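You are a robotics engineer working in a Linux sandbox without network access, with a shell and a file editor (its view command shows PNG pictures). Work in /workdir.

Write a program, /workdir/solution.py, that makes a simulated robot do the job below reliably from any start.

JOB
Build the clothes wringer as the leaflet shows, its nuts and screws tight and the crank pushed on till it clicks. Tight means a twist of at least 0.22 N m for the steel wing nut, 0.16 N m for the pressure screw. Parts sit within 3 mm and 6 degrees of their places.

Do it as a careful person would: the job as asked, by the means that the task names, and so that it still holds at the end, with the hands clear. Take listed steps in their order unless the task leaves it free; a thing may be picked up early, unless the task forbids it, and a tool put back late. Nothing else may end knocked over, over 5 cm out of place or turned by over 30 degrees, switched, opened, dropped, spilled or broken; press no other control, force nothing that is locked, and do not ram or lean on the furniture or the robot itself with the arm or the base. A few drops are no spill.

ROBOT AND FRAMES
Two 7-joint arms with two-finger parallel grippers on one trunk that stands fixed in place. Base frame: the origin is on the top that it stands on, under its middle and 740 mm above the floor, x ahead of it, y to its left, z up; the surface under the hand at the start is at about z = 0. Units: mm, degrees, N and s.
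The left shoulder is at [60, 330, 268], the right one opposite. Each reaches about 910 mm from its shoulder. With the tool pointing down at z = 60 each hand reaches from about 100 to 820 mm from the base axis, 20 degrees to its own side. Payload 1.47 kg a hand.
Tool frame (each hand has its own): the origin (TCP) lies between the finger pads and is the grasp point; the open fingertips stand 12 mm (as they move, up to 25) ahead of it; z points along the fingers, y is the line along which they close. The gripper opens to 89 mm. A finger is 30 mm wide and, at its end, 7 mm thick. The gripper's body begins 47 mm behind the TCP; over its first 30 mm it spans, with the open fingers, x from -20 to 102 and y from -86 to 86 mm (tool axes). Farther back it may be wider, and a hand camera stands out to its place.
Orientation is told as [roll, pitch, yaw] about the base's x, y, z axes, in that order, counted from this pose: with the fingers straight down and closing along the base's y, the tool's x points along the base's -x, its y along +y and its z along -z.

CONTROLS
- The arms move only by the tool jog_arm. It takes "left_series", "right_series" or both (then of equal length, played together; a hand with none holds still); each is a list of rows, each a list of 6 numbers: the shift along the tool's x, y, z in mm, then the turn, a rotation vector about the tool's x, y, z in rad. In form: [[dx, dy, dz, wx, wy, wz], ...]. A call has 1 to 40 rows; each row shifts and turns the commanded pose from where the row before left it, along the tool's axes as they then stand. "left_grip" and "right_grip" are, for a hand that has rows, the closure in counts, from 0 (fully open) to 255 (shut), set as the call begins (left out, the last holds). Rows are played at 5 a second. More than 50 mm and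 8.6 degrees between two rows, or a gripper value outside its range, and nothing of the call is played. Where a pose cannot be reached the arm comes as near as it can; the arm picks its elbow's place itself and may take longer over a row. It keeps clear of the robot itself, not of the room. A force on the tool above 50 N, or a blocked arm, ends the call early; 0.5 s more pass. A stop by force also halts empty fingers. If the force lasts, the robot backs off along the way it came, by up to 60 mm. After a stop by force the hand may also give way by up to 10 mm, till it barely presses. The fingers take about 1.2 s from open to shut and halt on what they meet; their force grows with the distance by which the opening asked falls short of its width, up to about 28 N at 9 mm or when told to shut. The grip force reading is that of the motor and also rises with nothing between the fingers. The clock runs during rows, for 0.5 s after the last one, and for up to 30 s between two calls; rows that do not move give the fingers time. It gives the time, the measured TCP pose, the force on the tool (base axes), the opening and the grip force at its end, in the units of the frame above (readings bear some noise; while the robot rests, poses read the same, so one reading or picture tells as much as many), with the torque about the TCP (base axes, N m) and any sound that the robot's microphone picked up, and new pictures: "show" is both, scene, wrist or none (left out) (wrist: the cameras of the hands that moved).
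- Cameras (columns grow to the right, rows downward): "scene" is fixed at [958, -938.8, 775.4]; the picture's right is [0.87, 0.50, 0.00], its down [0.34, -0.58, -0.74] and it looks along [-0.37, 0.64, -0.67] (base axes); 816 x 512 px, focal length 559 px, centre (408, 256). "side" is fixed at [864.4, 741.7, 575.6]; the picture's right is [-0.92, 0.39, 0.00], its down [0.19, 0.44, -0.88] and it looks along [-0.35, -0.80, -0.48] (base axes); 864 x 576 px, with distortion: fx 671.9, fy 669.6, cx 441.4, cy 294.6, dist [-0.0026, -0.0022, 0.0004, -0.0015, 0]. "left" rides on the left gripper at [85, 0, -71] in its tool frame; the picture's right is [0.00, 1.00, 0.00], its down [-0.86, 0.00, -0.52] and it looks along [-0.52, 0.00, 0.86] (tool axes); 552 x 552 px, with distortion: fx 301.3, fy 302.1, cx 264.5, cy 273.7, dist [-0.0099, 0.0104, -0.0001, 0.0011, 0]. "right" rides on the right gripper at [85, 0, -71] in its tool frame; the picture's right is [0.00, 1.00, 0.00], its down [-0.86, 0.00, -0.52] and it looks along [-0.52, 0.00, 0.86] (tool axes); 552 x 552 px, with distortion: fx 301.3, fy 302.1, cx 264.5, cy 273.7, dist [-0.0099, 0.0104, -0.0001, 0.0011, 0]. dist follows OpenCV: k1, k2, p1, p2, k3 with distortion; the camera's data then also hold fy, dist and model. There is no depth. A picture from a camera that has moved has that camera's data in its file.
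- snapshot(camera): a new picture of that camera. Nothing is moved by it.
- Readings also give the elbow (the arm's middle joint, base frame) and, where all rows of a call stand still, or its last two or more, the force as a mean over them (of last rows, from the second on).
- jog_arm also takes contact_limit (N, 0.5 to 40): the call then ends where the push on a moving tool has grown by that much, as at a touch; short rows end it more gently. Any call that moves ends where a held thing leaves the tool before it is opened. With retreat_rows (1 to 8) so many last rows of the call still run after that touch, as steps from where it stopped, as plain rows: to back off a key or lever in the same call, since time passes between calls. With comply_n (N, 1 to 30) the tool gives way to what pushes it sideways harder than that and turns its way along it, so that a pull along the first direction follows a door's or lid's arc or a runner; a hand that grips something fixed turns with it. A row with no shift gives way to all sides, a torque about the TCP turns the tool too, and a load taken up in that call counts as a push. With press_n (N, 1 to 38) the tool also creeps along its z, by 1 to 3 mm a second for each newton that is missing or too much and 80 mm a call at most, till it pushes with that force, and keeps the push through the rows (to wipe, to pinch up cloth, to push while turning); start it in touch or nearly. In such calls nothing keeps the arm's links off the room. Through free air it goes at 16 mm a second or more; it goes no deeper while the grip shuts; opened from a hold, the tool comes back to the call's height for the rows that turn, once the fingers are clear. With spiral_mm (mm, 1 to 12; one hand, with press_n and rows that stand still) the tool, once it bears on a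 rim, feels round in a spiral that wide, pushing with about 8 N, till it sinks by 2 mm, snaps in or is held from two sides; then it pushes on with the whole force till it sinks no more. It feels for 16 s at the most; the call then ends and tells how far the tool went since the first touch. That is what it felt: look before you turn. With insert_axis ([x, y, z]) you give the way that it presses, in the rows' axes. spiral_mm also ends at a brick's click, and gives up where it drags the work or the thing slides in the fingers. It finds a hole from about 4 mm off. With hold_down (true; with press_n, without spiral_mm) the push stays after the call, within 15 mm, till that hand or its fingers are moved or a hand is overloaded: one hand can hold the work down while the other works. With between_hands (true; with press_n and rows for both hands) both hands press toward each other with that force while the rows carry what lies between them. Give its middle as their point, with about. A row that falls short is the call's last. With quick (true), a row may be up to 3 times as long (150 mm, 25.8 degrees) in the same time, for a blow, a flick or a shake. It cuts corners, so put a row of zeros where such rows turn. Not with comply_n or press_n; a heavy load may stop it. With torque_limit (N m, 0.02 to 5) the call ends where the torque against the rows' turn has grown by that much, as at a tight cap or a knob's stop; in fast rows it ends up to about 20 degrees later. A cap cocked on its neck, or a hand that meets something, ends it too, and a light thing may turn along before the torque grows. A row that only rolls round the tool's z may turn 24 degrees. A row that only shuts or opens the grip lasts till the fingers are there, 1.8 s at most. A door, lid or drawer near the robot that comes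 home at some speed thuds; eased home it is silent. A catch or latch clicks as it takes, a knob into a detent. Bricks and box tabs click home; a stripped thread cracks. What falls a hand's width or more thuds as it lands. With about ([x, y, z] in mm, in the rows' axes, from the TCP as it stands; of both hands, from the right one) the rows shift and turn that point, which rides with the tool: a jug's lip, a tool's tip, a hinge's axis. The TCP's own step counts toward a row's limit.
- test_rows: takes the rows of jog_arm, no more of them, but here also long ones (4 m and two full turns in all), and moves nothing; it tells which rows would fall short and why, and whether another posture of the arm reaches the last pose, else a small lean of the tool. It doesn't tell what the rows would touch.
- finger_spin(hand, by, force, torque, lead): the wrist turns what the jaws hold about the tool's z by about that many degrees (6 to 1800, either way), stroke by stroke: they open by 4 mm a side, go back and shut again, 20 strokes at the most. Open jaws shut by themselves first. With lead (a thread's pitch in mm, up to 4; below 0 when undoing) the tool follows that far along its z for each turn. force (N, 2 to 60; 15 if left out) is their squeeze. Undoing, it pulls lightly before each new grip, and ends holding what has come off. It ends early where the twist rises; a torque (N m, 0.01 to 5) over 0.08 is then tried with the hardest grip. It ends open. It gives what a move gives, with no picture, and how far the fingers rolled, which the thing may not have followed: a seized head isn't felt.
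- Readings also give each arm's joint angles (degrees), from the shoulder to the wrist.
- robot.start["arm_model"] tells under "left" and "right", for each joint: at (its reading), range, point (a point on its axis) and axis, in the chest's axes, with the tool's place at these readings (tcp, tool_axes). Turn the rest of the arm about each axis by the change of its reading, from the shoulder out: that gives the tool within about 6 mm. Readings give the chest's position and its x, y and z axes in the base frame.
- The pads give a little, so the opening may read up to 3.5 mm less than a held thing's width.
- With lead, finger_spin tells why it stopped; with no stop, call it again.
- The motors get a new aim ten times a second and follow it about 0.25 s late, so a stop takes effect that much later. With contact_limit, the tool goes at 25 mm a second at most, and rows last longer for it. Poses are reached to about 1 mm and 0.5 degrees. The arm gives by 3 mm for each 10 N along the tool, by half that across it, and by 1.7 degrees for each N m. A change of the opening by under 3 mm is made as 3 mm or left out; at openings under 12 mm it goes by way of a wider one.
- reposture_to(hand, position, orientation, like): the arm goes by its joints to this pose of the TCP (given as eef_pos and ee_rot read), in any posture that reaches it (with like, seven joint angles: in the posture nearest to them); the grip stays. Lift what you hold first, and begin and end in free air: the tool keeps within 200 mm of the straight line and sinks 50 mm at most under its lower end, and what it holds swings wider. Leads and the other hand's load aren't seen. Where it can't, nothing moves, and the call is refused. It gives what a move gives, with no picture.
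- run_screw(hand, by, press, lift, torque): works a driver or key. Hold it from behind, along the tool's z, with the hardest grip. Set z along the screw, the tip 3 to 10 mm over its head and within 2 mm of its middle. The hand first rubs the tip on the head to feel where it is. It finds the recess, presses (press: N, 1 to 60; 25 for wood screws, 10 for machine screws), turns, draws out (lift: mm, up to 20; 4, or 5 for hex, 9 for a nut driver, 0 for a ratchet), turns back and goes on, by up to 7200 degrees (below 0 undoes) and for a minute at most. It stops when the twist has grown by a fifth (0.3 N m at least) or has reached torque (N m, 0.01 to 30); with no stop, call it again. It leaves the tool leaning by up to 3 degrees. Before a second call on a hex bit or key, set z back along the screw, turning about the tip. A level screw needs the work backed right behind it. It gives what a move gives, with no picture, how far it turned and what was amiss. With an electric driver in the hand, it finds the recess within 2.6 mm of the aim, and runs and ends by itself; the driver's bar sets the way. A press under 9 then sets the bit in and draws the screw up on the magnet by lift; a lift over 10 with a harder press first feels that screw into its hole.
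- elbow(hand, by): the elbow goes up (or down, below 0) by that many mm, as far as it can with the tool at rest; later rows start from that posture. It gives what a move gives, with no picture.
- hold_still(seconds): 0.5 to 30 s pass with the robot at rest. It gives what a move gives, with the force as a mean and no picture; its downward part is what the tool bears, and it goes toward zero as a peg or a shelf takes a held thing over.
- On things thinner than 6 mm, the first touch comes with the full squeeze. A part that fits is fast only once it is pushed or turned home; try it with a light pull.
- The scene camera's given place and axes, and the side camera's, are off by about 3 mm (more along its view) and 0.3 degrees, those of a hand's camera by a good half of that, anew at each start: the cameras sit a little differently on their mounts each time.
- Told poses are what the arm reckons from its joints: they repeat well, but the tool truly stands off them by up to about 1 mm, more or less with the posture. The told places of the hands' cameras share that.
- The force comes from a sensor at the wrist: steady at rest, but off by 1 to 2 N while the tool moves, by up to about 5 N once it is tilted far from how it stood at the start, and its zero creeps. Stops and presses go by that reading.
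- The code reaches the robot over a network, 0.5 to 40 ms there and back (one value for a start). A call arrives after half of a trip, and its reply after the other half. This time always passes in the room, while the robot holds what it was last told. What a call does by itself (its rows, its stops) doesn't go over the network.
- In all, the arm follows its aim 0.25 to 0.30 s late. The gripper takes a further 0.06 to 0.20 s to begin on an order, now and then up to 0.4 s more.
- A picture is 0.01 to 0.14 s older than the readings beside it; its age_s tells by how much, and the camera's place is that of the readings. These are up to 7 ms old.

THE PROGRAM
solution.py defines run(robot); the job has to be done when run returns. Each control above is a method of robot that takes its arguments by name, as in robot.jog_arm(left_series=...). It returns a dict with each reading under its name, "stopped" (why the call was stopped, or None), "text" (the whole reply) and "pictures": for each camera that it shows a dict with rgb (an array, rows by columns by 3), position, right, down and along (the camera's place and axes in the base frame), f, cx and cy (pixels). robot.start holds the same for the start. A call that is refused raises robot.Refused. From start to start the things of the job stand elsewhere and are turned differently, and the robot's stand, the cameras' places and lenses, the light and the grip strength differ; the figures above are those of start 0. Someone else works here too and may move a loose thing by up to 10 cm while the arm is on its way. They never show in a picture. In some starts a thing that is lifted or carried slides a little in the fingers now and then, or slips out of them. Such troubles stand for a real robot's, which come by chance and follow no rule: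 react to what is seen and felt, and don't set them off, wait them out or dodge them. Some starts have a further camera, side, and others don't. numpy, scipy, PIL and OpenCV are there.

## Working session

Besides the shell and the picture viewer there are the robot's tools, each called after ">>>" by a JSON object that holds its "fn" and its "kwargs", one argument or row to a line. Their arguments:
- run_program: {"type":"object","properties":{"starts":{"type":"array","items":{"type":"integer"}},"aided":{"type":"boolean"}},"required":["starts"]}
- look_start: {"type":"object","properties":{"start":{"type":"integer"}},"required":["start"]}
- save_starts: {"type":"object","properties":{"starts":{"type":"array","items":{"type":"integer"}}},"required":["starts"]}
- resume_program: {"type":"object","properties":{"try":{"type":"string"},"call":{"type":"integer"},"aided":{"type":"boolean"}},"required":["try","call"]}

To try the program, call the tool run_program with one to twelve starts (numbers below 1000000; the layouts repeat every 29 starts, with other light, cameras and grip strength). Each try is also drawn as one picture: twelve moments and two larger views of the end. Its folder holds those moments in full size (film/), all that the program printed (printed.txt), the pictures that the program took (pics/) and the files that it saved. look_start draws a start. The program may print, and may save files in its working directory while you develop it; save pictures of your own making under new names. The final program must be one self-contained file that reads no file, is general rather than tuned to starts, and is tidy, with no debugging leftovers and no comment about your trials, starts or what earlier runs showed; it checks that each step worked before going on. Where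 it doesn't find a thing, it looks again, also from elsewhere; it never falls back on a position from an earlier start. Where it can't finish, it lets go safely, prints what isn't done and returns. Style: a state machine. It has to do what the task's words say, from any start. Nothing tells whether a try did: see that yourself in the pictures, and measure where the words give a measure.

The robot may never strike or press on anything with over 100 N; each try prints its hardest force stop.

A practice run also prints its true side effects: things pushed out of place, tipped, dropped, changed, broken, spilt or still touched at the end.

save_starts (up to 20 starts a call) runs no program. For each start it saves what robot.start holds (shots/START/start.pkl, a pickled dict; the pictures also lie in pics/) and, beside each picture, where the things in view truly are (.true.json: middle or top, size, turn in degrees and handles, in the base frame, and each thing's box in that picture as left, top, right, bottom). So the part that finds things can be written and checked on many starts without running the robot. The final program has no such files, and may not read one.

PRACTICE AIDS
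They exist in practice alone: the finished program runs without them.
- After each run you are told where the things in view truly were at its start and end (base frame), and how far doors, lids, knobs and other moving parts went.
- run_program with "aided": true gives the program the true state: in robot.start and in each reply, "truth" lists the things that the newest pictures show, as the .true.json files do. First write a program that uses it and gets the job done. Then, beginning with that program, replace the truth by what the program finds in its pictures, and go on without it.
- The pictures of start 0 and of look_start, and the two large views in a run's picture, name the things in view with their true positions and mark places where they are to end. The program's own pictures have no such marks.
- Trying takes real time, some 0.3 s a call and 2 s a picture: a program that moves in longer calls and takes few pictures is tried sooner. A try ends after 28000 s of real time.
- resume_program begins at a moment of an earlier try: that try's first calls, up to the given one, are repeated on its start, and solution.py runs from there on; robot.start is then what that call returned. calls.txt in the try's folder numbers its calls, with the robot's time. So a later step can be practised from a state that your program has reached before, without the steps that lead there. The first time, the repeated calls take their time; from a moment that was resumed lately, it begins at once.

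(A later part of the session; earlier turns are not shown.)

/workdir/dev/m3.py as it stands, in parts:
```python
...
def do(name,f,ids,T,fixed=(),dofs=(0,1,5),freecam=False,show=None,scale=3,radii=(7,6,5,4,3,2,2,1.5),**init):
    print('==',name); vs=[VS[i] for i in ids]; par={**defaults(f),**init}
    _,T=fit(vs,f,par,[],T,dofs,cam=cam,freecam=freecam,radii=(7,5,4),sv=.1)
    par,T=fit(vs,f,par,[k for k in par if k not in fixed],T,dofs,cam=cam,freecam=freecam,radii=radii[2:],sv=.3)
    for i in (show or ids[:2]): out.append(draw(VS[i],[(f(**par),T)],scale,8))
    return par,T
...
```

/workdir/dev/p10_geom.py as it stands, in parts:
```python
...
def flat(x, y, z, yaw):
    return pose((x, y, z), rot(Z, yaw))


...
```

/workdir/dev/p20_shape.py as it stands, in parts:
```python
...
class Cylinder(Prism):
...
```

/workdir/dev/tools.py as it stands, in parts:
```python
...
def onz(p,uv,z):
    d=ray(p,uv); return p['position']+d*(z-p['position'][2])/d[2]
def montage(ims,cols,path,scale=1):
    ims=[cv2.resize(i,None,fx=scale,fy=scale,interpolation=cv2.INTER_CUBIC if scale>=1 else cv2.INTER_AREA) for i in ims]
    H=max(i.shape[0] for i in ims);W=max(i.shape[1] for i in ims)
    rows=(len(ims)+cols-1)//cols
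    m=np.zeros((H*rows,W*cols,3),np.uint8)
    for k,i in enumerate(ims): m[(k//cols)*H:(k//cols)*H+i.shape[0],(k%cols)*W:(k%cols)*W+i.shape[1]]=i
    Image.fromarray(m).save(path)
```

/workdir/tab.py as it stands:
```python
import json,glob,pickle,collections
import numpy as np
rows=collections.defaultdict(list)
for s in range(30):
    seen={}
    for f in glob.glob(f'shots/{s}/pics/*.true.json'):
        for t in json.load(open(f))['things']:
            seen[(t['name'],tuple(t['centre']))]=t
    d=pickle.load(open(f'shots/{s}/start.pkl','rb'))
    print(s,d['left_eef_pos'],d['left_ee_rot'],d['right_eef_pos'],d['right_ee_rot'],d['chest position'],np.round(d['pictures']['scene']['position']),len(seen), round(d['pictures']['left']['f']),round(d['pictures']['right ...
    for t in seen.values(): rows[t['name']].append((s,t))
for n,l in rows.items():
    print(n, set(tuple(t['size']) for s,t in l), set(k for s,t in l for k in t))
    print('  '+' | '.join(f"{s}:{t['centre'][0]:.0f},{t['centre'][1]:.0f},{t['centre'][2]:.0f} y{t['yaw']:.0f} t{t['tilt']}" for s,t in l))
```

```bash
cd /workdir; cat dev/mfit.py; cat dev/m_frame.py; cat dev/m3.py; cat dev/ex_base.py; cat dev/tools.py
```

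```text
# offline measuring tool
exec(open('/workdir/dev/p10_geom.py').read()); exec(open('/workdir/dev/p20_shape.py').read())
import pickle
from tools import montage
class V:
    def __init__(s,shot):
        p=shot['pic']; s.h=shot['cam']; s.rgb=p['rgb']; s.p=p; s.read=shot['read']
        u,_,vt=np.linalg.svd(np.array([p['right'],p['down'],p['along']]).T)
        s.T0=pose(p['position'],u@vt); s.T=s.T0
        s.im=cv2.GaussianBlur(np.sqrt(s.rgb.astype(np.float32)*255),(0,0),0.8)
        g=cv2.GaussianBlur(s.rgb,(0,0),1.5).max(2)
        s.width=s.read[s.h+'_grip_width']
    def proj(s,P,T=None):
        c=apply(inverse(s.T if T is None else T),P); x,y=c[:,0]/c[:,2],c[:,1]/c[:,2]; k1,k2,p1,p2,k3=s.p['dist']; r=x*x+y*y; f=1+r*(k1+r*(k2+r*k3))
        return np.c_[s.p['f']*(x*f+2*p1*x*y+p2*(r+2*x*x))+s.p['cx']-.5, s.p['fy']*(y*f+p1*(r+2*y*y)+2*p2*x*y)+s.p['cy']-.5],c[:,2]
CAM=pose((85,0,-71),np.array([[0,1,0],[-.8557,0,-.5175],[-.5175,0,.8557]]).T)
def fingers(w):
    tip=12+13*np.sqrt(max(0,1-(w/89)**2))
    return Shape([box((-17,17),(s*w/2,s*(w/2+14)),(-60,tip)) for s in (1,-1)]+[box((-28,28),(-90,90),(-150,-42))])
def search(v,uv,n,r):
    t=np.arange(-r-1,r+1.01,.5); tg=np.c_[-n[:,1],n[:,0]]
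    prof=0
    for o in (-1,0,1):
        q=((uv+o*tg)[:,None]+t[None,:,None]*n[:,None]).astype(np.float32)
        prof=prof+cv2.remap(v.im,q[...,0],q[...,1],cv2.INTER_LINEAR)/3
    g=np.linalg.norm(prof[:,2:]-prof[:,:-2],axis=2); t=t[1:-1]
    pk=(g[:,1:-1]>=g[:,:-2])&(g[:,1:-1]>g[:,2:])
    sc=np.where(pk,g[:,1:-1]*np.exp(-.5*(t[1:-1]/(r*.8))**2),0); i=sc.argmax(1); k=np.arange(len(uv))
    a,b,c=g[k,i],g[k,i+1],g[k,i+2]
    return t[i+1]+.25*(a-c)/np.minimum(a-2*b+c,-1e-6), np.where(sc.max(1)>0,b,0)
def visible(v,shape,T,others=()):
    P,D=shape.seen(apply(inverse(T),v.T[:3,3])); Pw=apply(T,P); Dw=D@T[:3,:3].T
    uv,z=v.proj(Pw); ok=(z>30)&(uv.min(1)>6)&(uv.max(1)<545)
    for sh,To,m in [(fingers(v.width),v.T@inverse(CAM),2.5)]+[(a,b,.5) for a,b in others]:
        ok&=~sh.blocks(apply(inverse(To),v.T[:3,3]),apply(inverse(To),Pw),m)
    d=v.proj(Pw+Dw*.5)[0]-uv; ok&=np.linalg.norm(d,axis=1)*z/v.p['f']>.12; d=unit(d)
    return P[ok],uv[ok],np.c_[-d[ok,1],d[ok,0]]
def draw(v,items,scale=3,margin=15,flip=True):
    im=cv2.resize(v.rgb,None,fx=scale,fy=scale,interpolation=cv2.INTER_CUBIC); al=[]
    for sh,T in items:
        P,uv,n=visible(v,sh,T); al.append(uv)
        for u in uv: cv2.circle(im,tuple(((u+.5)*scale*8-4).round().astype(int)),9,(255,0,255),-1,cv2.LINE_AA,3)
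    al=np.vstack(al)
    if len(al): 
        a=np.maximum((al.min(0)-margin)*scale,0).astype(int); b=((al.max(0)+margin)*scale).astype(int); im=im[a[1]:b[1],a[0]:b[0]]
    return im[::-1,::-1].copy() if flip else im
def carry(s0,s1,P):
    # move points on the edges of s0 to the matching places of s1: affine map of the solid that holds them
    out=P.copy(); dep=np.maximum.reduceat(P@s0.normals.T-s0.offsets,s0.starts,axis=1)
    near=np.abs(P@s0.normals.T-s0.offsets)<.05; cnt=np.add.reduceat(near,s0.starts,axis=1)
    own=(np.where(dep<.5,cnt+.5-np.abs(dep),-np.abs(dep))).argmax(1)
    for k,(a,b) in enumerate(zip(s0.solids,s1.solids)):
        m=own==k
        if m.any() and not np.allclose(a.corners,b.corners):
            A=np.linalg.lstsq(np.c_[a.corners,np.ones(len(a.corners))],b.corners,rcond=None)[0]; out[m]=np.c_[P[m],np.ones(m.sum())]@A
    if getattr(s0,'mk',None) is not None and len(s0.mk):
        d=np.linalg.norm(P[:,None]-s0.mk[None,:,:3],axis=2); m=d.min(1)<1e-6; out[m]=s1.mk[d.argmin(1)[m],:3]
    return out
def fit(views,build,par,free,T,dofs=(0,1,5),cam=None,freecam=False,radii=(6,5,4,3,2,2,1.5,1.5),others=(),sv=.25):
    par=dict(par); hs=sorted(set(v.h for v in views)); 
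    for v in views:
        if not hasattr(v,'e'): v.e=np.zeros(6)
    for r in radii:
        s0=build(**par); ss=[build(**{**par,k:par[k]+.1}) for k in free]
        n0=len(free)+6; N=n0+6*len(hs)+6*len(views); H=np.zeros((N,N)); g=np.zeros(N); res=[]
        for vi,v in enumerate(views):
            v.T=v.T0@twist(cam[v.h])@twist(v.e)
            P,uv,n=visible(v,s0,T,others)
            if len(P)<3: continue
            d,st=search(v,uv,n,r); w=np.clip((st-3)/12,0,1)*np.clip(1-(d/(r+.5))**2,0,1)**2/(.6**2)/(1+(d/max(.5,r/3))**2)
            J=np.zeros((len(P),N)); f=lambda Pw,Tc=None: np.sum((v.proj(Pw,Tc)[0]-uv)*n,1)
            for k,s1 in enumerate(ss): J[:,k]=f(apply(T,carry(s0,s1,P)))/.1
            for k in range(6):
                e=np.zeros(6); e[k]=1e-4
                J[:,len(free)+k]=f(apply(T@twist(e),P))/1e-4
                J[:,n0+6*hs.index(v.h)+k]=J[:,n0+6*len(hs)+6*vi+k]=f(apply(T,P),v.T@twist(e))/1e-4
            H+=J.T@(J*w[:,None]); g+=J.T@(w*d); res.append(d[st>8])
        pr=np.r_[[1/4.]*len(free),[1e-3 if k in dofs else 1e12 for k in range(6)],np.tile([.25]*3+[1/.004**2]*3 if freecam else [1e12]*6,len(hs)),np.tile([1/sv**2]*3+[1/(sv*.003)**2]*3,len(views))]
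        x0=np.r_[np.zeros(n0),np.concatenate([cam[h]*freecam for h in hs]),np.concatenate([v.e for v in views])]
        x=np.linalg.solve(H+np.diag(pr),g-pr*x0)
        for k,nm in enumerate(free): par[nm]+=x[k]
        T=T@twist(x[len(free):n0])
        for k,h in enumerate(hs): cam[h]=cam[h]+x[n0+6*k:n0+6*k+6]
        for k,v in enumerate(views): v.e=v.e+x[n0+6*len(hs)+6*k:][:6]
    for v in views: v.T=v.T0@twist(cam[v.h])@twist(v.e)
    print({k:round(float(par[k]),2) for k in free}); print('pose',np.round(T[:3,3],2),round(yaw_of(T),2),round(tilt_of(T),2),'med res',np.median(np.abs(np.concatenate(res))).round(2))
    return par,T
def S(solids,marks=(),spacing=5):
    s=Shape(solids,marks,spacing); s.mk=np.vstack(marks) if len(marks) else None; return s
from mfit import *
VS=[V(s) for s in pickle.load(open('../runs/005_start0/shots.pkl','rb'))]
def frame(bx=140,by=75,bz=10,px=120,pt=12,sl=12,lo=30,top=172,floor=50,rl=80,ri=26,ro=30,rz=14,wy=72,wz=58,wt=7,we=52,wb=20,piny=62,pinr=3,pinz=70,sy=21,sr=3,sz=208):
    so=[box((-bx,bx),(-by,by),(0,bz))]
    for a in (1,-1):
        so.append(box((-rl,rl),(a*ri,a*ro),(bz,rz)))
        xs=(a*px-pt,a*px+pt)
        so.append(box(xs,(-sl,sl),(bz,floor)))
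        so.append(Cylinder((a*px,-a*sy),sr,2,top,sz))
        for b in (1,-1):
            so.append(box(xs,(b*sl,b*lo),(bz,top)))
            so.append(Prism([(b*lo,wz),(b*wy,wz),(b*wy,we),(b*lo,wb)],0,a*px-wt,a*px+wt))
            so.append(Cylinder((a*px,b*piny),pinr,2,wz,pinz))
    return S(so)
import inspect
defaults=lambda f:{k:v.default for k,v in inspect.signature(f).parameters.items()}
if __name__=='__main__':
    T=flat(462,-173,0,94)
    montage([draw(VS[i],[(frame(),T)],2.5) for i in (7,9,5)],3,'../pics/m.png')
from m_frame import *
fpar,FT,cam=pickle.load(open('frame.pkl','rb'))
cam['left']=np.zeros(6)
def beam(L=130,W=27,H=8,hx=118.5,hy=19.8,hr=3.5,sx=60,sr=4):
    return S([box((-L,L),(-W,W),(-H,H))],[hole(a*hx,-a*hy,H,hr) for a in (1,-1)]+[hole(a*sx,0,H,sr) for a in (1,-1)])
def board(L=130,W=22,H=6,hx=118.5,hy=0,hr=3.5):
    return S([box((-L,L),(-W,W),(-H,H))],[hole(a*hx,hy,H,hr) for a in (1,-1)])
def bar(L=130,W=16,H=6,l=105,w=12):
    return S([box((-l,l),(-W,W),(-H,H)),box((l,L),(-w,w),(-H,H)),box((-L,-l),(-w,w),(-H,H))])
def pan(L=104,W=25,H=10,t=1.5):
    return S([box((-L,L),(W-t,W),(-H,H)),box((-L,L),(-W,t-W),(-H,H)),box((L-t,L),(t-W,W-t),(-H,H)),box((-L,t-L),(t-W,W-t),(-H,H))])
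def plain(L=136,l=100,R=20,r=4.5):
    return S([Cylinder((0,0),R,0,-l,l),Cylinder((0,0),r,0,l,L),Cylinder((0,0),r,0,-L,-l)])
def crol(L0=136,L1=163,l=100,R=20,r=4.5,fr=15,f1=105,b0=107,b1=130,br=12):
    so=[Cylinder((0,0),R,0,-l,l),Cylinder((0,0),r,0,b1,L1),Cylinder((0,0),r,0,-L0,-b1)]
    for a in (1,-1): so+=[Cylinder((0,0),fr,0,a*l,a*f1),Cylinder((0,0),br,0,a*b0,a*b1)]
    return S(so)
def bearing(a=16.5,b=19,H=10,ai=13,bi=12,c=5.5,cz=-2):
    so=[box((-a,a),(-c,c),(-H,cz))]
    for s in (1,-1):
        so.append(box((-ai,ai),(s*c,s*bi),(-H,H)))
        for t in (1,-1): so.append(box((t*ai,t*a),(s*c,s*b),(-H,H)))
    return S(so,spacing=3)
def saddle(a=16.5,b=19,H=14,ai=13,bi=12,top=2,pr=4,pz=14):
    return S([box((-ai,ai),(-bi,bi),(-H,top)),Cylinder((0,0),pr,2,top,pz)]+[box((t*ai,t*a),(-b,b),(-H,top)) for t in (1,-1)],spacing=3)
def crank(hr=11,h0=-22,h1=5,aw=7,a0=-5,a1=5,al=82,R=75,gr=11,g1=68):
    return S([Cylinder((0,0),hr,0,h0,h1),box((a0,a1),(hr,al),(-aw,aw)),Cylinder((R,0),gr,0,a1,g1)],spacing=4)
def screw(L=18,W=4,z0=35,z1=51,cr=8,c0=28,sr=4,hr=9,hz=18):
    return S([box((-L,L),(-W,W),(z0,z1)),Cylinder((0,0),cr,2,c0,z0),Cylinder((0,0),sr,2,hz,c0),Cylinder((0,0),hr,2,0,hz)],spacing=3)
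def nut(R=8,h=8,hr=3,w=1.5,a=18,z1=20,b=13,zo=12,i=5):
    return S([Cylinder((0,0),R,2,0,h)]+[Prism([(3,s*R),(zo,s*a),(z1,s*a),(z1,s*b),(h,s*i)],1,-w,w) for s in (1,-1)],[hole(0,0,h,hr)],spacing=2)
def spring(R=9,h=24,r=6.5):
    return S([Cylinder((0,0),R,2,0,h)],[hole(0,0,h,r)],spacing=3)
out=[]
def do(name,f,ids,T,fixed=(),dofs=(0,1,5),freecam=False,show=None,scale=3,radii=(7,6,5,4,3,2,2,1.5),**init):
    print('==',name); vs=[VS[i] for i in ids]; par={**defaults(f),**init}
    _,T=fit(vs,f,par,[],T,dofs,cam=cam,freecam=freecam,radii=(7,5,4),sv=.1)
    par,T=fit(vs,f,par,[k for k in par if k not in fixed],T,dofs,cam=cam,freecam=freecam,radii=radii[2:],sv=.3)
    for i in (show or ids[:2]): out.append(draw(VS[i],[(f(**par),T)],scale,8))
    return par,T
if __name__=='__main__':
    do('beam',beam,[33,34,35,36,37,38],flat(530,183,22,2),('H',),freecam=True,show=[37],scale=1.5); print(cam['left'])
    do('board',board,[33,34,37],flat(569,269,22,-2),('H',),show=[37],scale=1.5)
    do('bar',bar,[33,34,35,36,37,38],flat(532,114,20,2),('H',),show=[37],scale=1.5)
    do('pan',pan,[33,34,35,36,38],flat(535,45,14,2),('H',),show=[36],scale=1.5)
    do('plain',plain,[26,27,28,31,30,10],flat(525,-376,24,0),show=[27],scale=1.5)
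    do('crol',crol,[26,27,28,31,30,10],flat(511.5,-448,24,0),show=[27],scale=1.5)
    do('bearing',bearing,[22,23,29,27,30],flat(640,-515,14,90),('H',),show=[22,23],scale=4)
    do('saddle',saddle,[24,25,29,30],flat(508,-512,18,50),('H',),show=[24,25],scale=4)
    do('screw',screw,[14,20,21,8,5],flat(603,-279,4,88),show=[14,8],scale=4)
    do('nut',nut,[14,20,21,8],flat(661,-281,4,88),show=[14,8],scale=5)
    do('spring',spring,[15,19,39],flat(665,-169,4,88),dofs=(0,1),show=[15,39],scale=5)
    montage(out,4,'../pics/m.png')
import numpy as np, pickle, time, os, sys
from scipy.spatial.transform import Rotation as Rot
R0=np.diag([-1.,1,-1])
def rpy(r,p,y): return Rot.from_euler('xyz',[r,p,y],degrees=True).as_matrix()@R0
def torpy(R): return Rot.from_matrix(R@R0).as_euler('xyz',degrees=True)
def Rz(a): return Rot.from_euler('z',a,degrees=True).as_matrix()
def Ry(a): return Rot.from_euler('y',a,degrees=True).as_matrix()
def Rx(a): return Rot.from_euler('x',a,degrees=True).as_matrix()
class B:
    def __init__(s,robot):
        s.r=robot; s.last=robot.start; s.n=0; s.shots=[]
    def pose(s,h): return np.array(s.last[h+'_eef_pos'],float), rpy(*s.last[h+'_ee_rot'])
    def rows(s,p0,R0_,p1,R1,step=45,ang=8):
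        rv=Rot.from_matrix(R0_.T@R1).as_rotvec()
        n=int(max(1,np.ceil(np.linalg.norm(p1-p0)/step),np.ceil(np.degrees(np.linalg.norm(rv))/ang)))
        out=[];R=R0_;dR=Rot.from_rotvec(rv/n).as_matrix()
        for i in range(n):
            out.append([*map(float,R.T@(p1-p0)/n),*map(float,rv/n)]);R=R@dR
        return out
    def go(s,h,p,R=None,grip=None,step=45,ang=8,**k):
        p0,Ra=s.pose(h); p=np.array(p,float)
        if R is None: R=Ra
        rows=s.rows(p0,Ra,p,R,step,ang)
        if grip is not None: k[h+'_grip']=grip
        for i in range(0,len(rows),40):
            s.last=s.r.jog_arm(**{h+'_series':rows[i:i+40]},**k)
            if s.last['stopped']: break
        q,Rq=s.pose(h)
        if s.last['stopped'] or np.abs(q-p).max()>3: print(h,'go',np.round(p,1),np.round(torpy(R),1),'err',np.round(q-p,1),round(np.degrees(np.linalg.norm(Rot.from_matrix(Rq.T@R).as_rotvec())),2),'stop',s.last['stopped'],'J',s.last[h+'_joint angles'],'F',s.last[h+'_ft_force'],'w',s.last[h+'_grip_width'],'t',s.last['t'])
        return s.last
    def snap(s,h,tag=''):
        rep=s.r.snapshot(camera=h)
        pic=rep['pictures'][h]
        s.shots.append(dict(tag=tag,cam=h,pic=pic,read={k:v for k,v in s.last.items() if k!='pictures'},truth=rep.get('truth')))
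        return pic
    def view(s,h,target,dist,yaw,tilt,tag=''):
        # camera looks at target; tilt = angle of view from straight down, toward heading yaw
        R=Rz(yaw)@Ry(31.0-tilt)@R0
        along=R@np.array([-0.515,0,0.857])
        cam=np.array(target,float)-dist*along
        s.go(h,cam-R@np.array([85,0,-71.]),R)
        return s.snap(h,tag)
    def save(s,name='shots.pkl'):
        pickle.dump(s.shots,open(name,'wb'))
import numpy as np, json, cv2, pickle
from PIL import Image
def loadpic(path):
    d=json.load(open(path+'.json')); d={k:(np.array(v,float) if isinstance(v,list) else v) for k,v in d.items()}
    d['rgb']=np.array(Image.open(path+'.png').convert('RGB')); return d
def K(p): return np.array([[p['f'],0,p['cx']],[0,p.get('fy',p['f']),p['cy']],[0,0,1.]])
def RR(p): return np.array([p['right'],p['down'],p['along']])
def ray(p,uv):
    u=cv2.undistortPoints(np.array([[uv]],float),K(p),np.array(p.get('dist',np.zeros(5)),float))[0,0]
    d=RR(p).T@np.array([u[0],u[1],1]); return d/np.linalg.norm(d)
def proj(p,X):
    X=np.array(X,float).reshape(-1,3); c=(X-p['position'])@RR(p).T
    return cv2.projectPoints(c,np.zeros(3),np.zeros(3),K(p),np.array(p.get('dist',np.zeros(5)),float))[0][:,0]
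def tri(*obs):
    A=np.zeros((3,3));b=np.zeros(3)
    for p,uv in obs:
        d=ray(p,uv);M=np.eye(3)-np.outer(d,d);A+=M;b+=M@p['position']
    X=np.linalg.solve(A,b)
    return np.round(X,1),[round(float(np.linalg.norm(proj(p,X)[0]-uv)),1) for p,uv in obs]
def onz(p,uv,z):
    d=ray(p,uv); return p['position']+d*(z-p['position'][2])/d[2]
def montage(ims,cols,path,scale=1):
    ims=[cv2.resize(i,None,fx=scale,fy=scale,interpolation=cv2.INTER_CUBIC if scale>=1 else cv2.INTER_AREA) for i in ims]
    H=max(i.shape[0] for i in ims);W=max(i.shape[1] for i in ims)
    rows=(len(ims)+cols-1)//cols
    m=np.zeros((H*rows,W*cols,3),np.uint8)
    for k,i in enumerate(ims): m[(k//cols)*H:(k//cols)*H+i.shape[0],(k%cols)*W:(k%cols)*W+i.shape[1]]=i
    Image.fromarray(m).save(path)
```

View /workdir/start0/pics/000_scene.png

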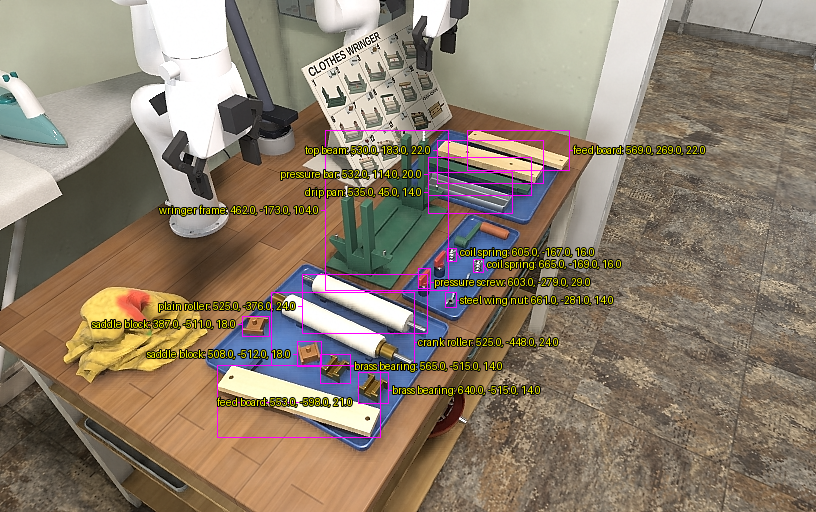

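```bash
cd /workdir; ls runs/004_start0 runs/004_start0/pics pics; cd dev; python -c "
from tools import *
S=pickle.load(open('../runs/005_start0/shots.pkl','rb'))
montage([S[i]['pic']['rgb'] for i in (16,17,18,39)],2,'../pics/m.png',1.4)
for i in (16,17,18,39): print(S[i]['tag'],S[i]['pic']['position'])
"; python ../tab.py | head -40
```

```text
pics:
leaf.png
m.png
m2.png
m3.png

runs/004_start0:
calls.txt
film
film.png
pics
printed.txt
shots.pkl
solution.py

runs/004_start0/pics:
000_left.json
000_left.png
000_right.json
000_right.png
000_scene.json
000_scene.png
000_side.json
000_side.png
007_left.json
007_left.png
009_left.json
009_left.png
012_left.json
012_left.png
014_left.json
014_left.png
016_left.json
016_left.png
020_left.json
020_left.png
022_left.json
022_left.png
024_left.json
024_left.png
026_left.json
026_left.png
030_left.json
030_left.png
032_left.json
032_left.png
035_left.json
035_left.png
037_left.json
037_left.png
p_crank180 [730.9 -85.2 159.1]
f_crank90 [ 635.  -204.3  140.2]
p_crank90top [634.  -99.9 189.3]
f_crank270 [639.2  45.7 129.4]Traceback (most recent call last):
  File "/workdir/dev/../tab.py", line 9, in <module>
    d=pickle.load(open(f'shots/{s}/start.pkl','rb'))
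                  ~~~~^^^^^^^^^^^^^^^^^^^^^^^^^^^^^
FileNotFoundError: [Errno 2] No such file or directory: 'shots/0/start.pkl'
```

View /workdir/pics/m.png

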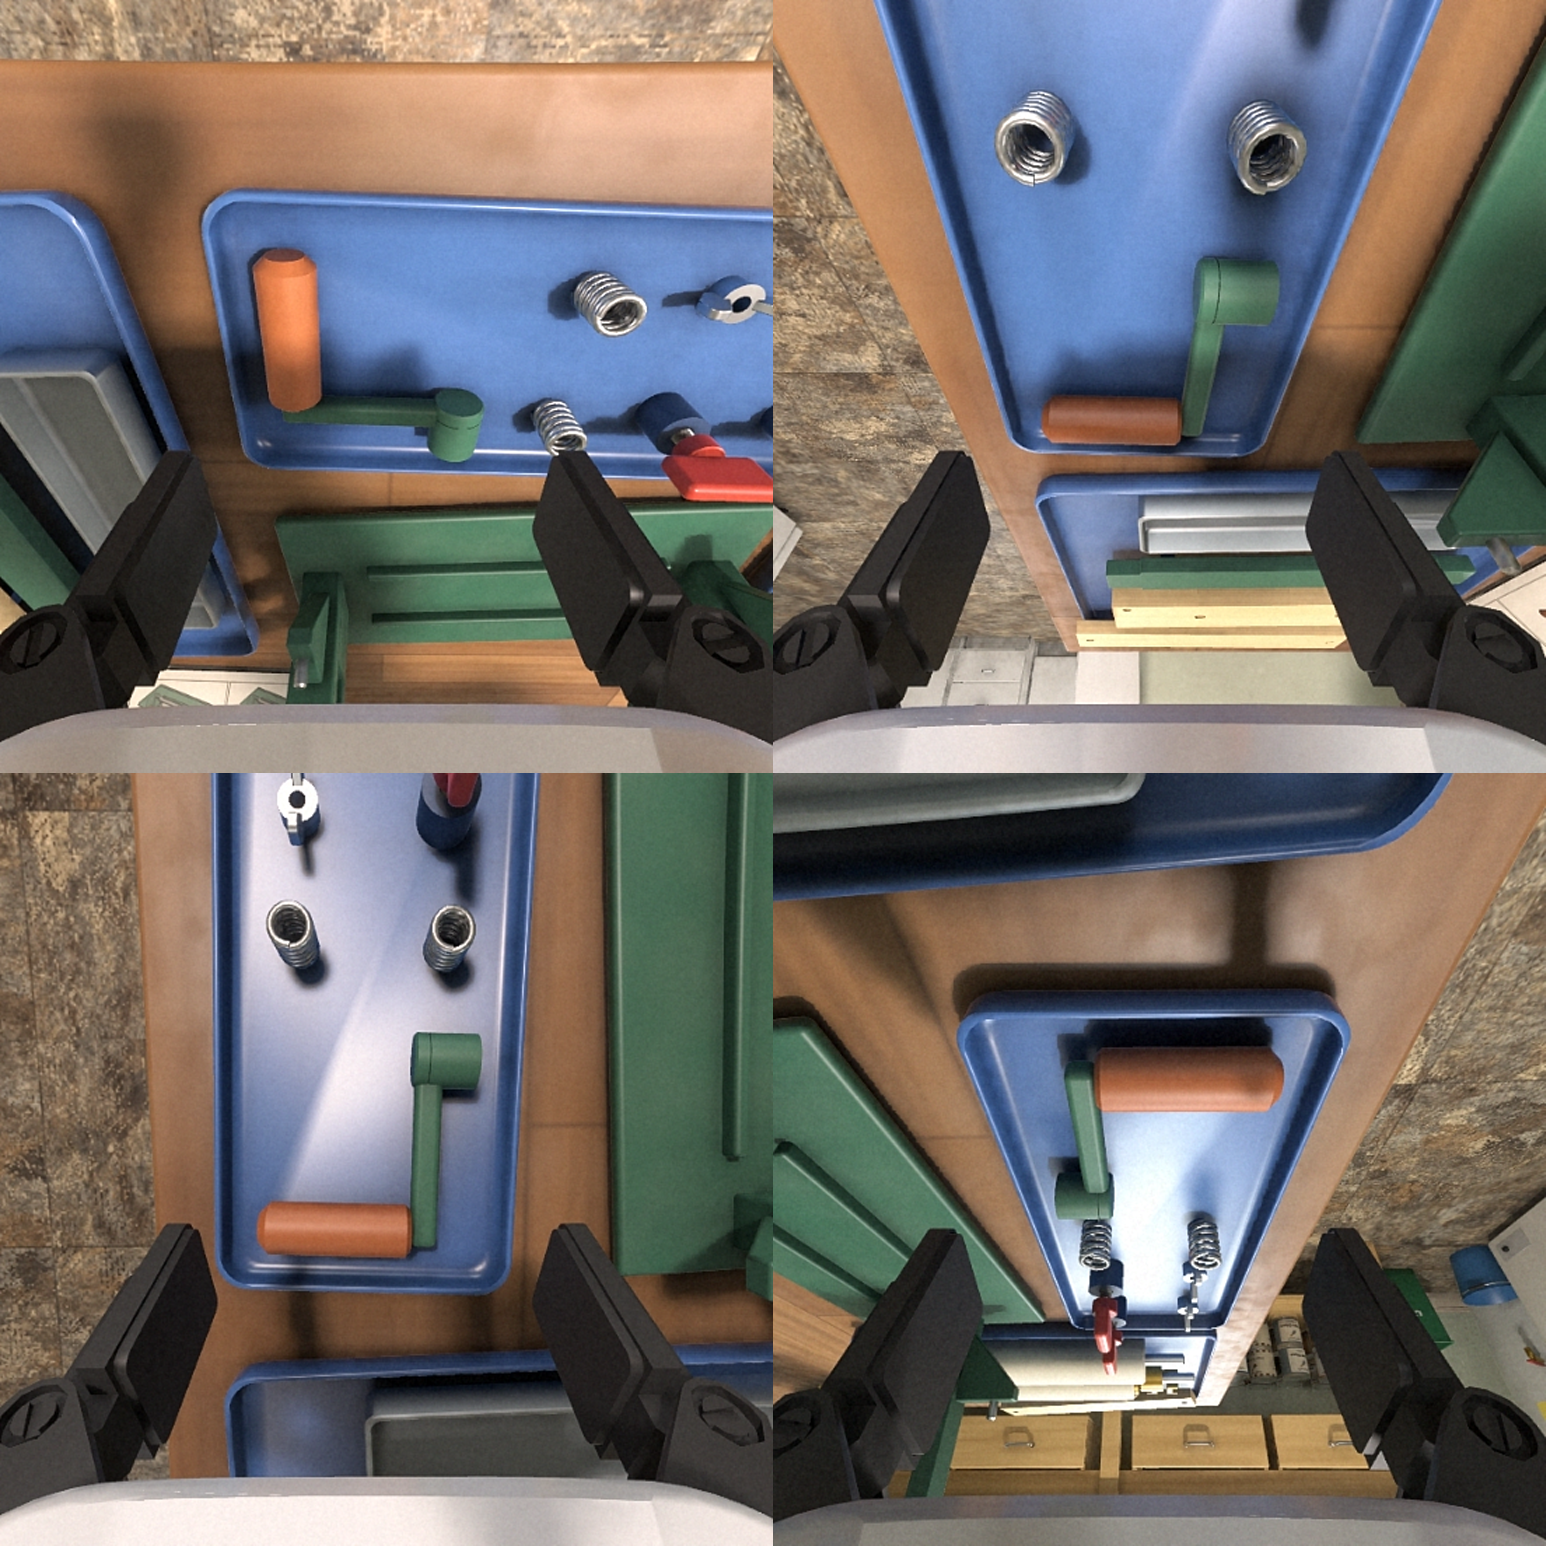

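```bash
cd /workdir/dev; cat > m5.py <<'E'
from m3 import *
from tools import onz
S_=pickle.load(open('../runs/005_start0/shots.pkl','rb'))
p=S_[18]['pic']
print(onz(p,(425/1.4,(1060-773)/1.4),15), onz(p,(425/1.4,(1230-773)/1.4),15))
def crank(hr=11,h0=-22,h1=5,aw=6,a0=-5,a1=5,al=81,R=75,gr=11,g1=68):
    return S([Cylinder((0,0),hr,0,h0,h1),box((a0,a1),(hr,al),(-aw,aw)),Cylinder((R,0),gr,0,a1+.5,g1)],spacing=4)
a=onz(p,(427/1.4,(1060-773)/1.4),15)
par,T=do('crank',crank,[16,17,18,39],flat(a[0],a[1],15,-2),('a1',),dofs=(0,1,2,5),show=[16,17,18,39],scale=4)
montage(out,2,'../pics/m.png')
E
python m5.py; cd ..; python tab.py | head -5
```

```text
[ 611.51420982 -123.02202334   15.        ] [611.17538064 -52.66725496  15.        ]
== crank
{}
pose [ 611.77 -123.6    14.87] -1.48 0.0 med res 1.07
{'hr': 10.86, 'h0': -23.17, 'h1': 6.28, 'aw': 5.42, 'a0': -4.73, 'al': 78.8, 'R': 74.3, 'gr': 11.19, 'g1': 66.76}
pose [ 611.55 -122.95   14.97] -1.85 0.0 med res 0.4
0 [463.3, 12.5, 335.5] [0.0, 0.1, 0.1] [403.1, -498.2, 339.5] [0.0, 0.0, 0.0] [-0.2, 0.0, 267.9] [ 958. -939.  775.] 16 301 301 (552, 552, 3)
1 [462.7, 17.7, 298.6] [0.0, -0.1, 0.0] [446.5, -450.8, 305.3] [0.0, -0.1, 0.0] [0.0, 0.2, 268.1] [1164.  493.  713.] 16 301 301 (552, 552, 3)
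2 [461.6, -33.1, 254.2] [0.0, 0.0, 0.0] [355.7, -414.7, 323.9] [-0.1, 0.0, 0.1] [-0.1, 0.0, 268.0] [  853. -1032.   670.] 16 301 301 (552, 552, 3)
3 [391.2, -22.7, 368.4] [0.0, 0.0, 0.0] [334.3, -463.9, 367.8] [0.1, 0.0, -0.1] [0.1, 0.0, 267.8] [1106. -829.  786.] 16 301 301 (552, 552, 3)
4 [391.3, -14.0, 367.9] [0.0, 0.0, 0.0] [282.0, -410.5, 307.4] [0.2, 0.0, 0.1] [-0.0, -0.1, 268.1] [1212.  737.  894.] 16 301 301 (552, 552, 3)
```

View /workdir/pics/m.png

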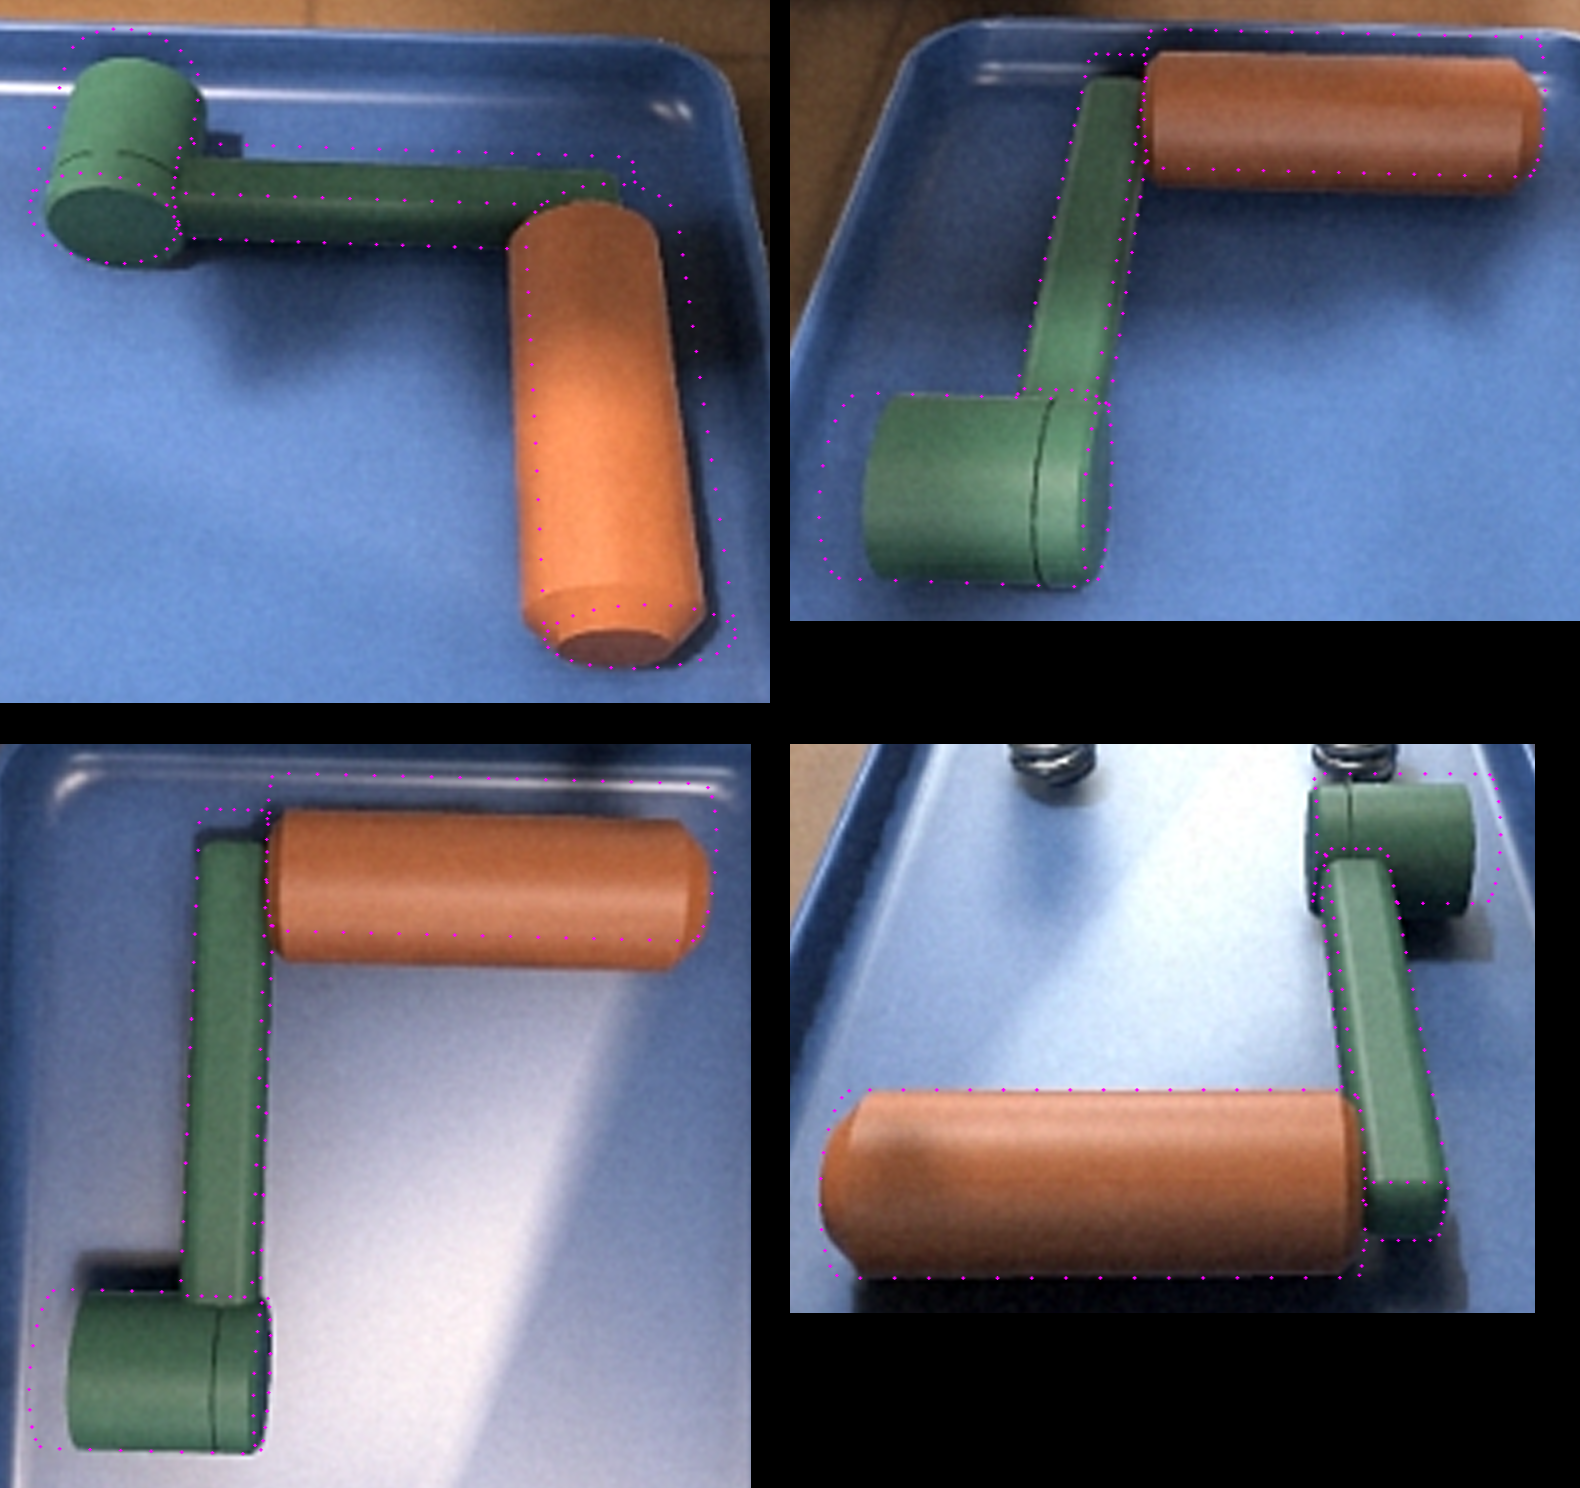

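View /workdir/pics/leaf.png

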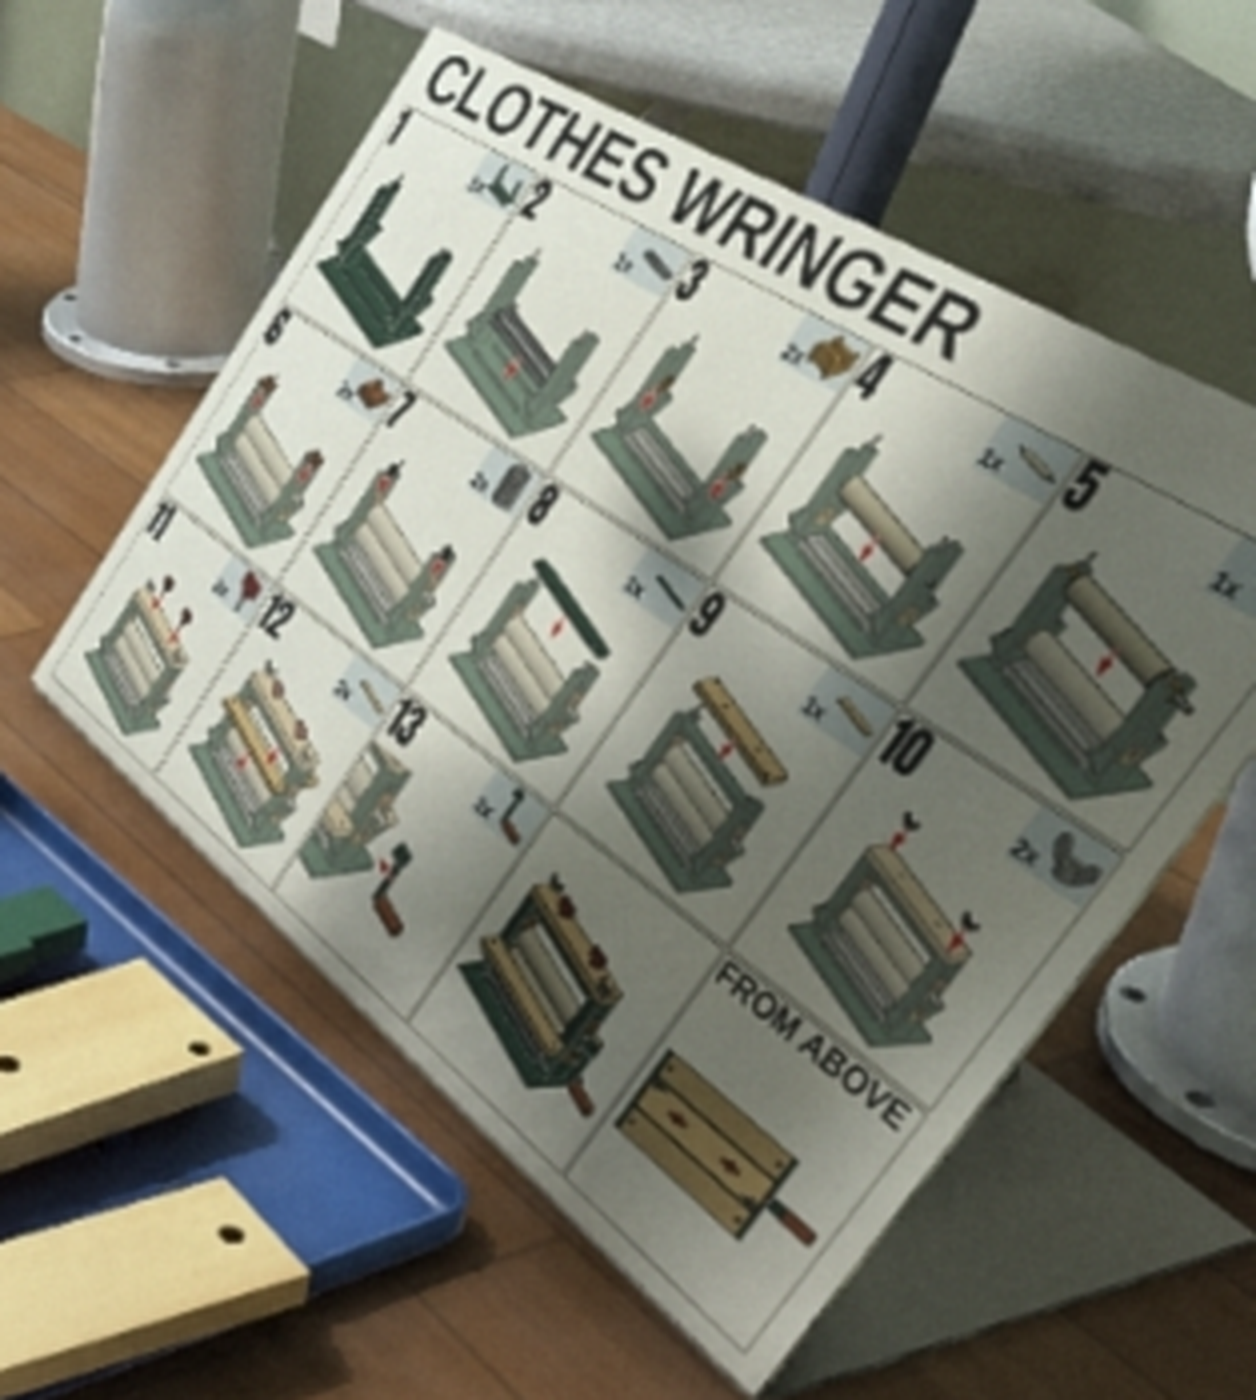

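```bash
cd /workdir/dev; sed -i 's/h0=-22,h1=5,aw=6,a0=-5,a1=5,al=81,R=75,gr=11,g1=68/h0=-18,h1=6,aw=6,a0=-5,a1=5,al=76,R=70,gr=11,g1=66/' m5.py; python m5.py; cat ../runs/004_start0/calls.txt | head -5; python - <<'E'
import pickle
d=pickle.load(open('../shots/0/start.pkl','rb'))
print([k for k in d]); 
import pprint
pprint.pprint(d['arm_model'],compact=True,width=200)
print(d['text'])
E
```

```text
[ 611.51420982 -123.02202334   15.        ] [611.17538064 -52.66725496  15.        ]
== crank
{}
pose [ 611.21 -122.14   13.38] -1.78 0.0 med res 0.88
{'hr': 10.62, 'h0': -18.85, 'h1': 6.28, 'aw': 4.98, 'a0': -5.14, 'al': 75.49, 'R': 70.72, 'gr': 11.09, 'g1': 65.7}
pose [ 611.17 -122.25   12.62] -1.86 0.0 med res 0.32
1 1.9 s jog_arm
2 4.8 s jog_arm
3 7.8 s jog_arm
4 8.6 s jog_arm
5 10.0 s jog_arm
['stopped', 'text', 't', 'left_eef_pos', 'left_ee_rot', 'left_ft_force', 'left_wrist_torque', 'left_grip_width', 'left_grip_force', 'left_joint angles', 'left_elbow', 'right_eef_pos', 'right_ee_rot', 'right_ft_force', 'right_wrist_torque', 'right_grip_width', 'right_grip_force', 'right_joint angles', 'right_elbow', 'chest position', 'chest axes', 'pictures', 'arm_model']
{'left': {'at': [24.51, 7.2, 14.88, 90.87, -1.76, 82.24, -140.39],
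          'axis': [[0.0, 0.0, -1.0], [0.4149, 0.9099, 0.0], [-0.114, 0.052, -0.9921], [0.6327, 0.7737, -0.0322], [-0.7641, 0.6305, 0.1362], [0.6363, 0.7715, -0.0017], [0.0019, 0.0006, 1.0]],
          'point': [[60.0, 330.0, 0.0], [60.0, 330.0, 0.0], [93.4, 314.8, 290.7], [133.6, 281.6, 284.4], [405.1, 60.9, 314.5], [405.1, 60.9, 314.5], [463.5, 12.5, 217.4]],
          'range': [[-175.0, 175.0], [-116.0, 118.0], [-175.0, 175.0], [-3.0, 181.0], [-175.0, 175.0], [-95.0, 178.0], [-175.0, 175.0]],
          'slides': [False, False, False, False, False, False, False],
          'tcp': [463.2, 12.4, 67.6],
          'tool_axes': [[-1.0, -0.0017, 0.0019], [-0.0017, 1.0, -0.0006], [-0.0019, -0.0006, -1.0]]},
 'right': {'at': [-67.63, -23.28, 33.34, 117.17, 12.64, 82.77, 141.9],
           'axis': [[0.0, 0.0, 1.0], [0.9248, 0.3806, 0.0], [-0.1504, 0.3654, 0.9186], [0.5804, 0.7848, -0.2172], [0.7807, -0.6122, -0.1257], [0.6171, 0.7869, -0.0001], [0.0, -0.0001, -1.0]],
           'point': [[60.0, -330.0, 0.0], [60.0, -330.0, 0.0], [15.9, -222.9, 269.2], [58.0, -249.2, 286.5], [343.3, -451.4, 318.5], [343.3, -451.4, 318.5], [403.1, -498.3, 221.5]],
           'range': [[-175.0, 175.0], [-116.0, 118.0], [-175.0, 175.0], [-3.0, 181.0], [-175.0, 175.0], [-95.0, 178.0], [-175.0, 175.0]],
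           'slides': [False, False, False, False, False, False, False],
           'tcp': [403.1, -498.3, 71.7],
           'tool_axes': [[-1.0, 0.0, 0.0], [0.0, 1.0, -0.0001], [0.0, -0.0001, -1.0]]}}
t: 0.0
left_eef_pos: [463.3, 12.5, 335.5]
left_ee_rot: [0.0, 0.1, 0.1]
left_ft_force: [0.0, -0.2, 0.1]
left_wrist_torque: [0.02, 0.0, 0.0]
left_grip_width: 88.8
left_grip_force: 0.0
left_joint angles: [24.5, 7.2, 14.9, 90.9, -1.8, 82.2, -140.4]
left_elbow: [134.0, 281.9, 552.0]
right_eef_pos: [403.1, -498.2, 339.5]
right_ee_rot: [0.0, 0.0, 0.0]
right_ft_force: [0.0, 0.1, -0.1]
right_wrist_torque: [-0.01, 0.0, -0.01]
right_grip_width: 88.8
right_grip_force: 0.1
right_joint angles: [-67.6, -23.3, 33.3, 117.2, 12.6, 82.8, 141.9]
right_elbow: [57.9, -249.0, 555.1]
chest position: [-0.2, 0.0, 267.9]
chest axes: [[1.0, 0.0, 0.0], [0.0, 1.0, 0.0], [0.0, 0.0, 1.0]]
```

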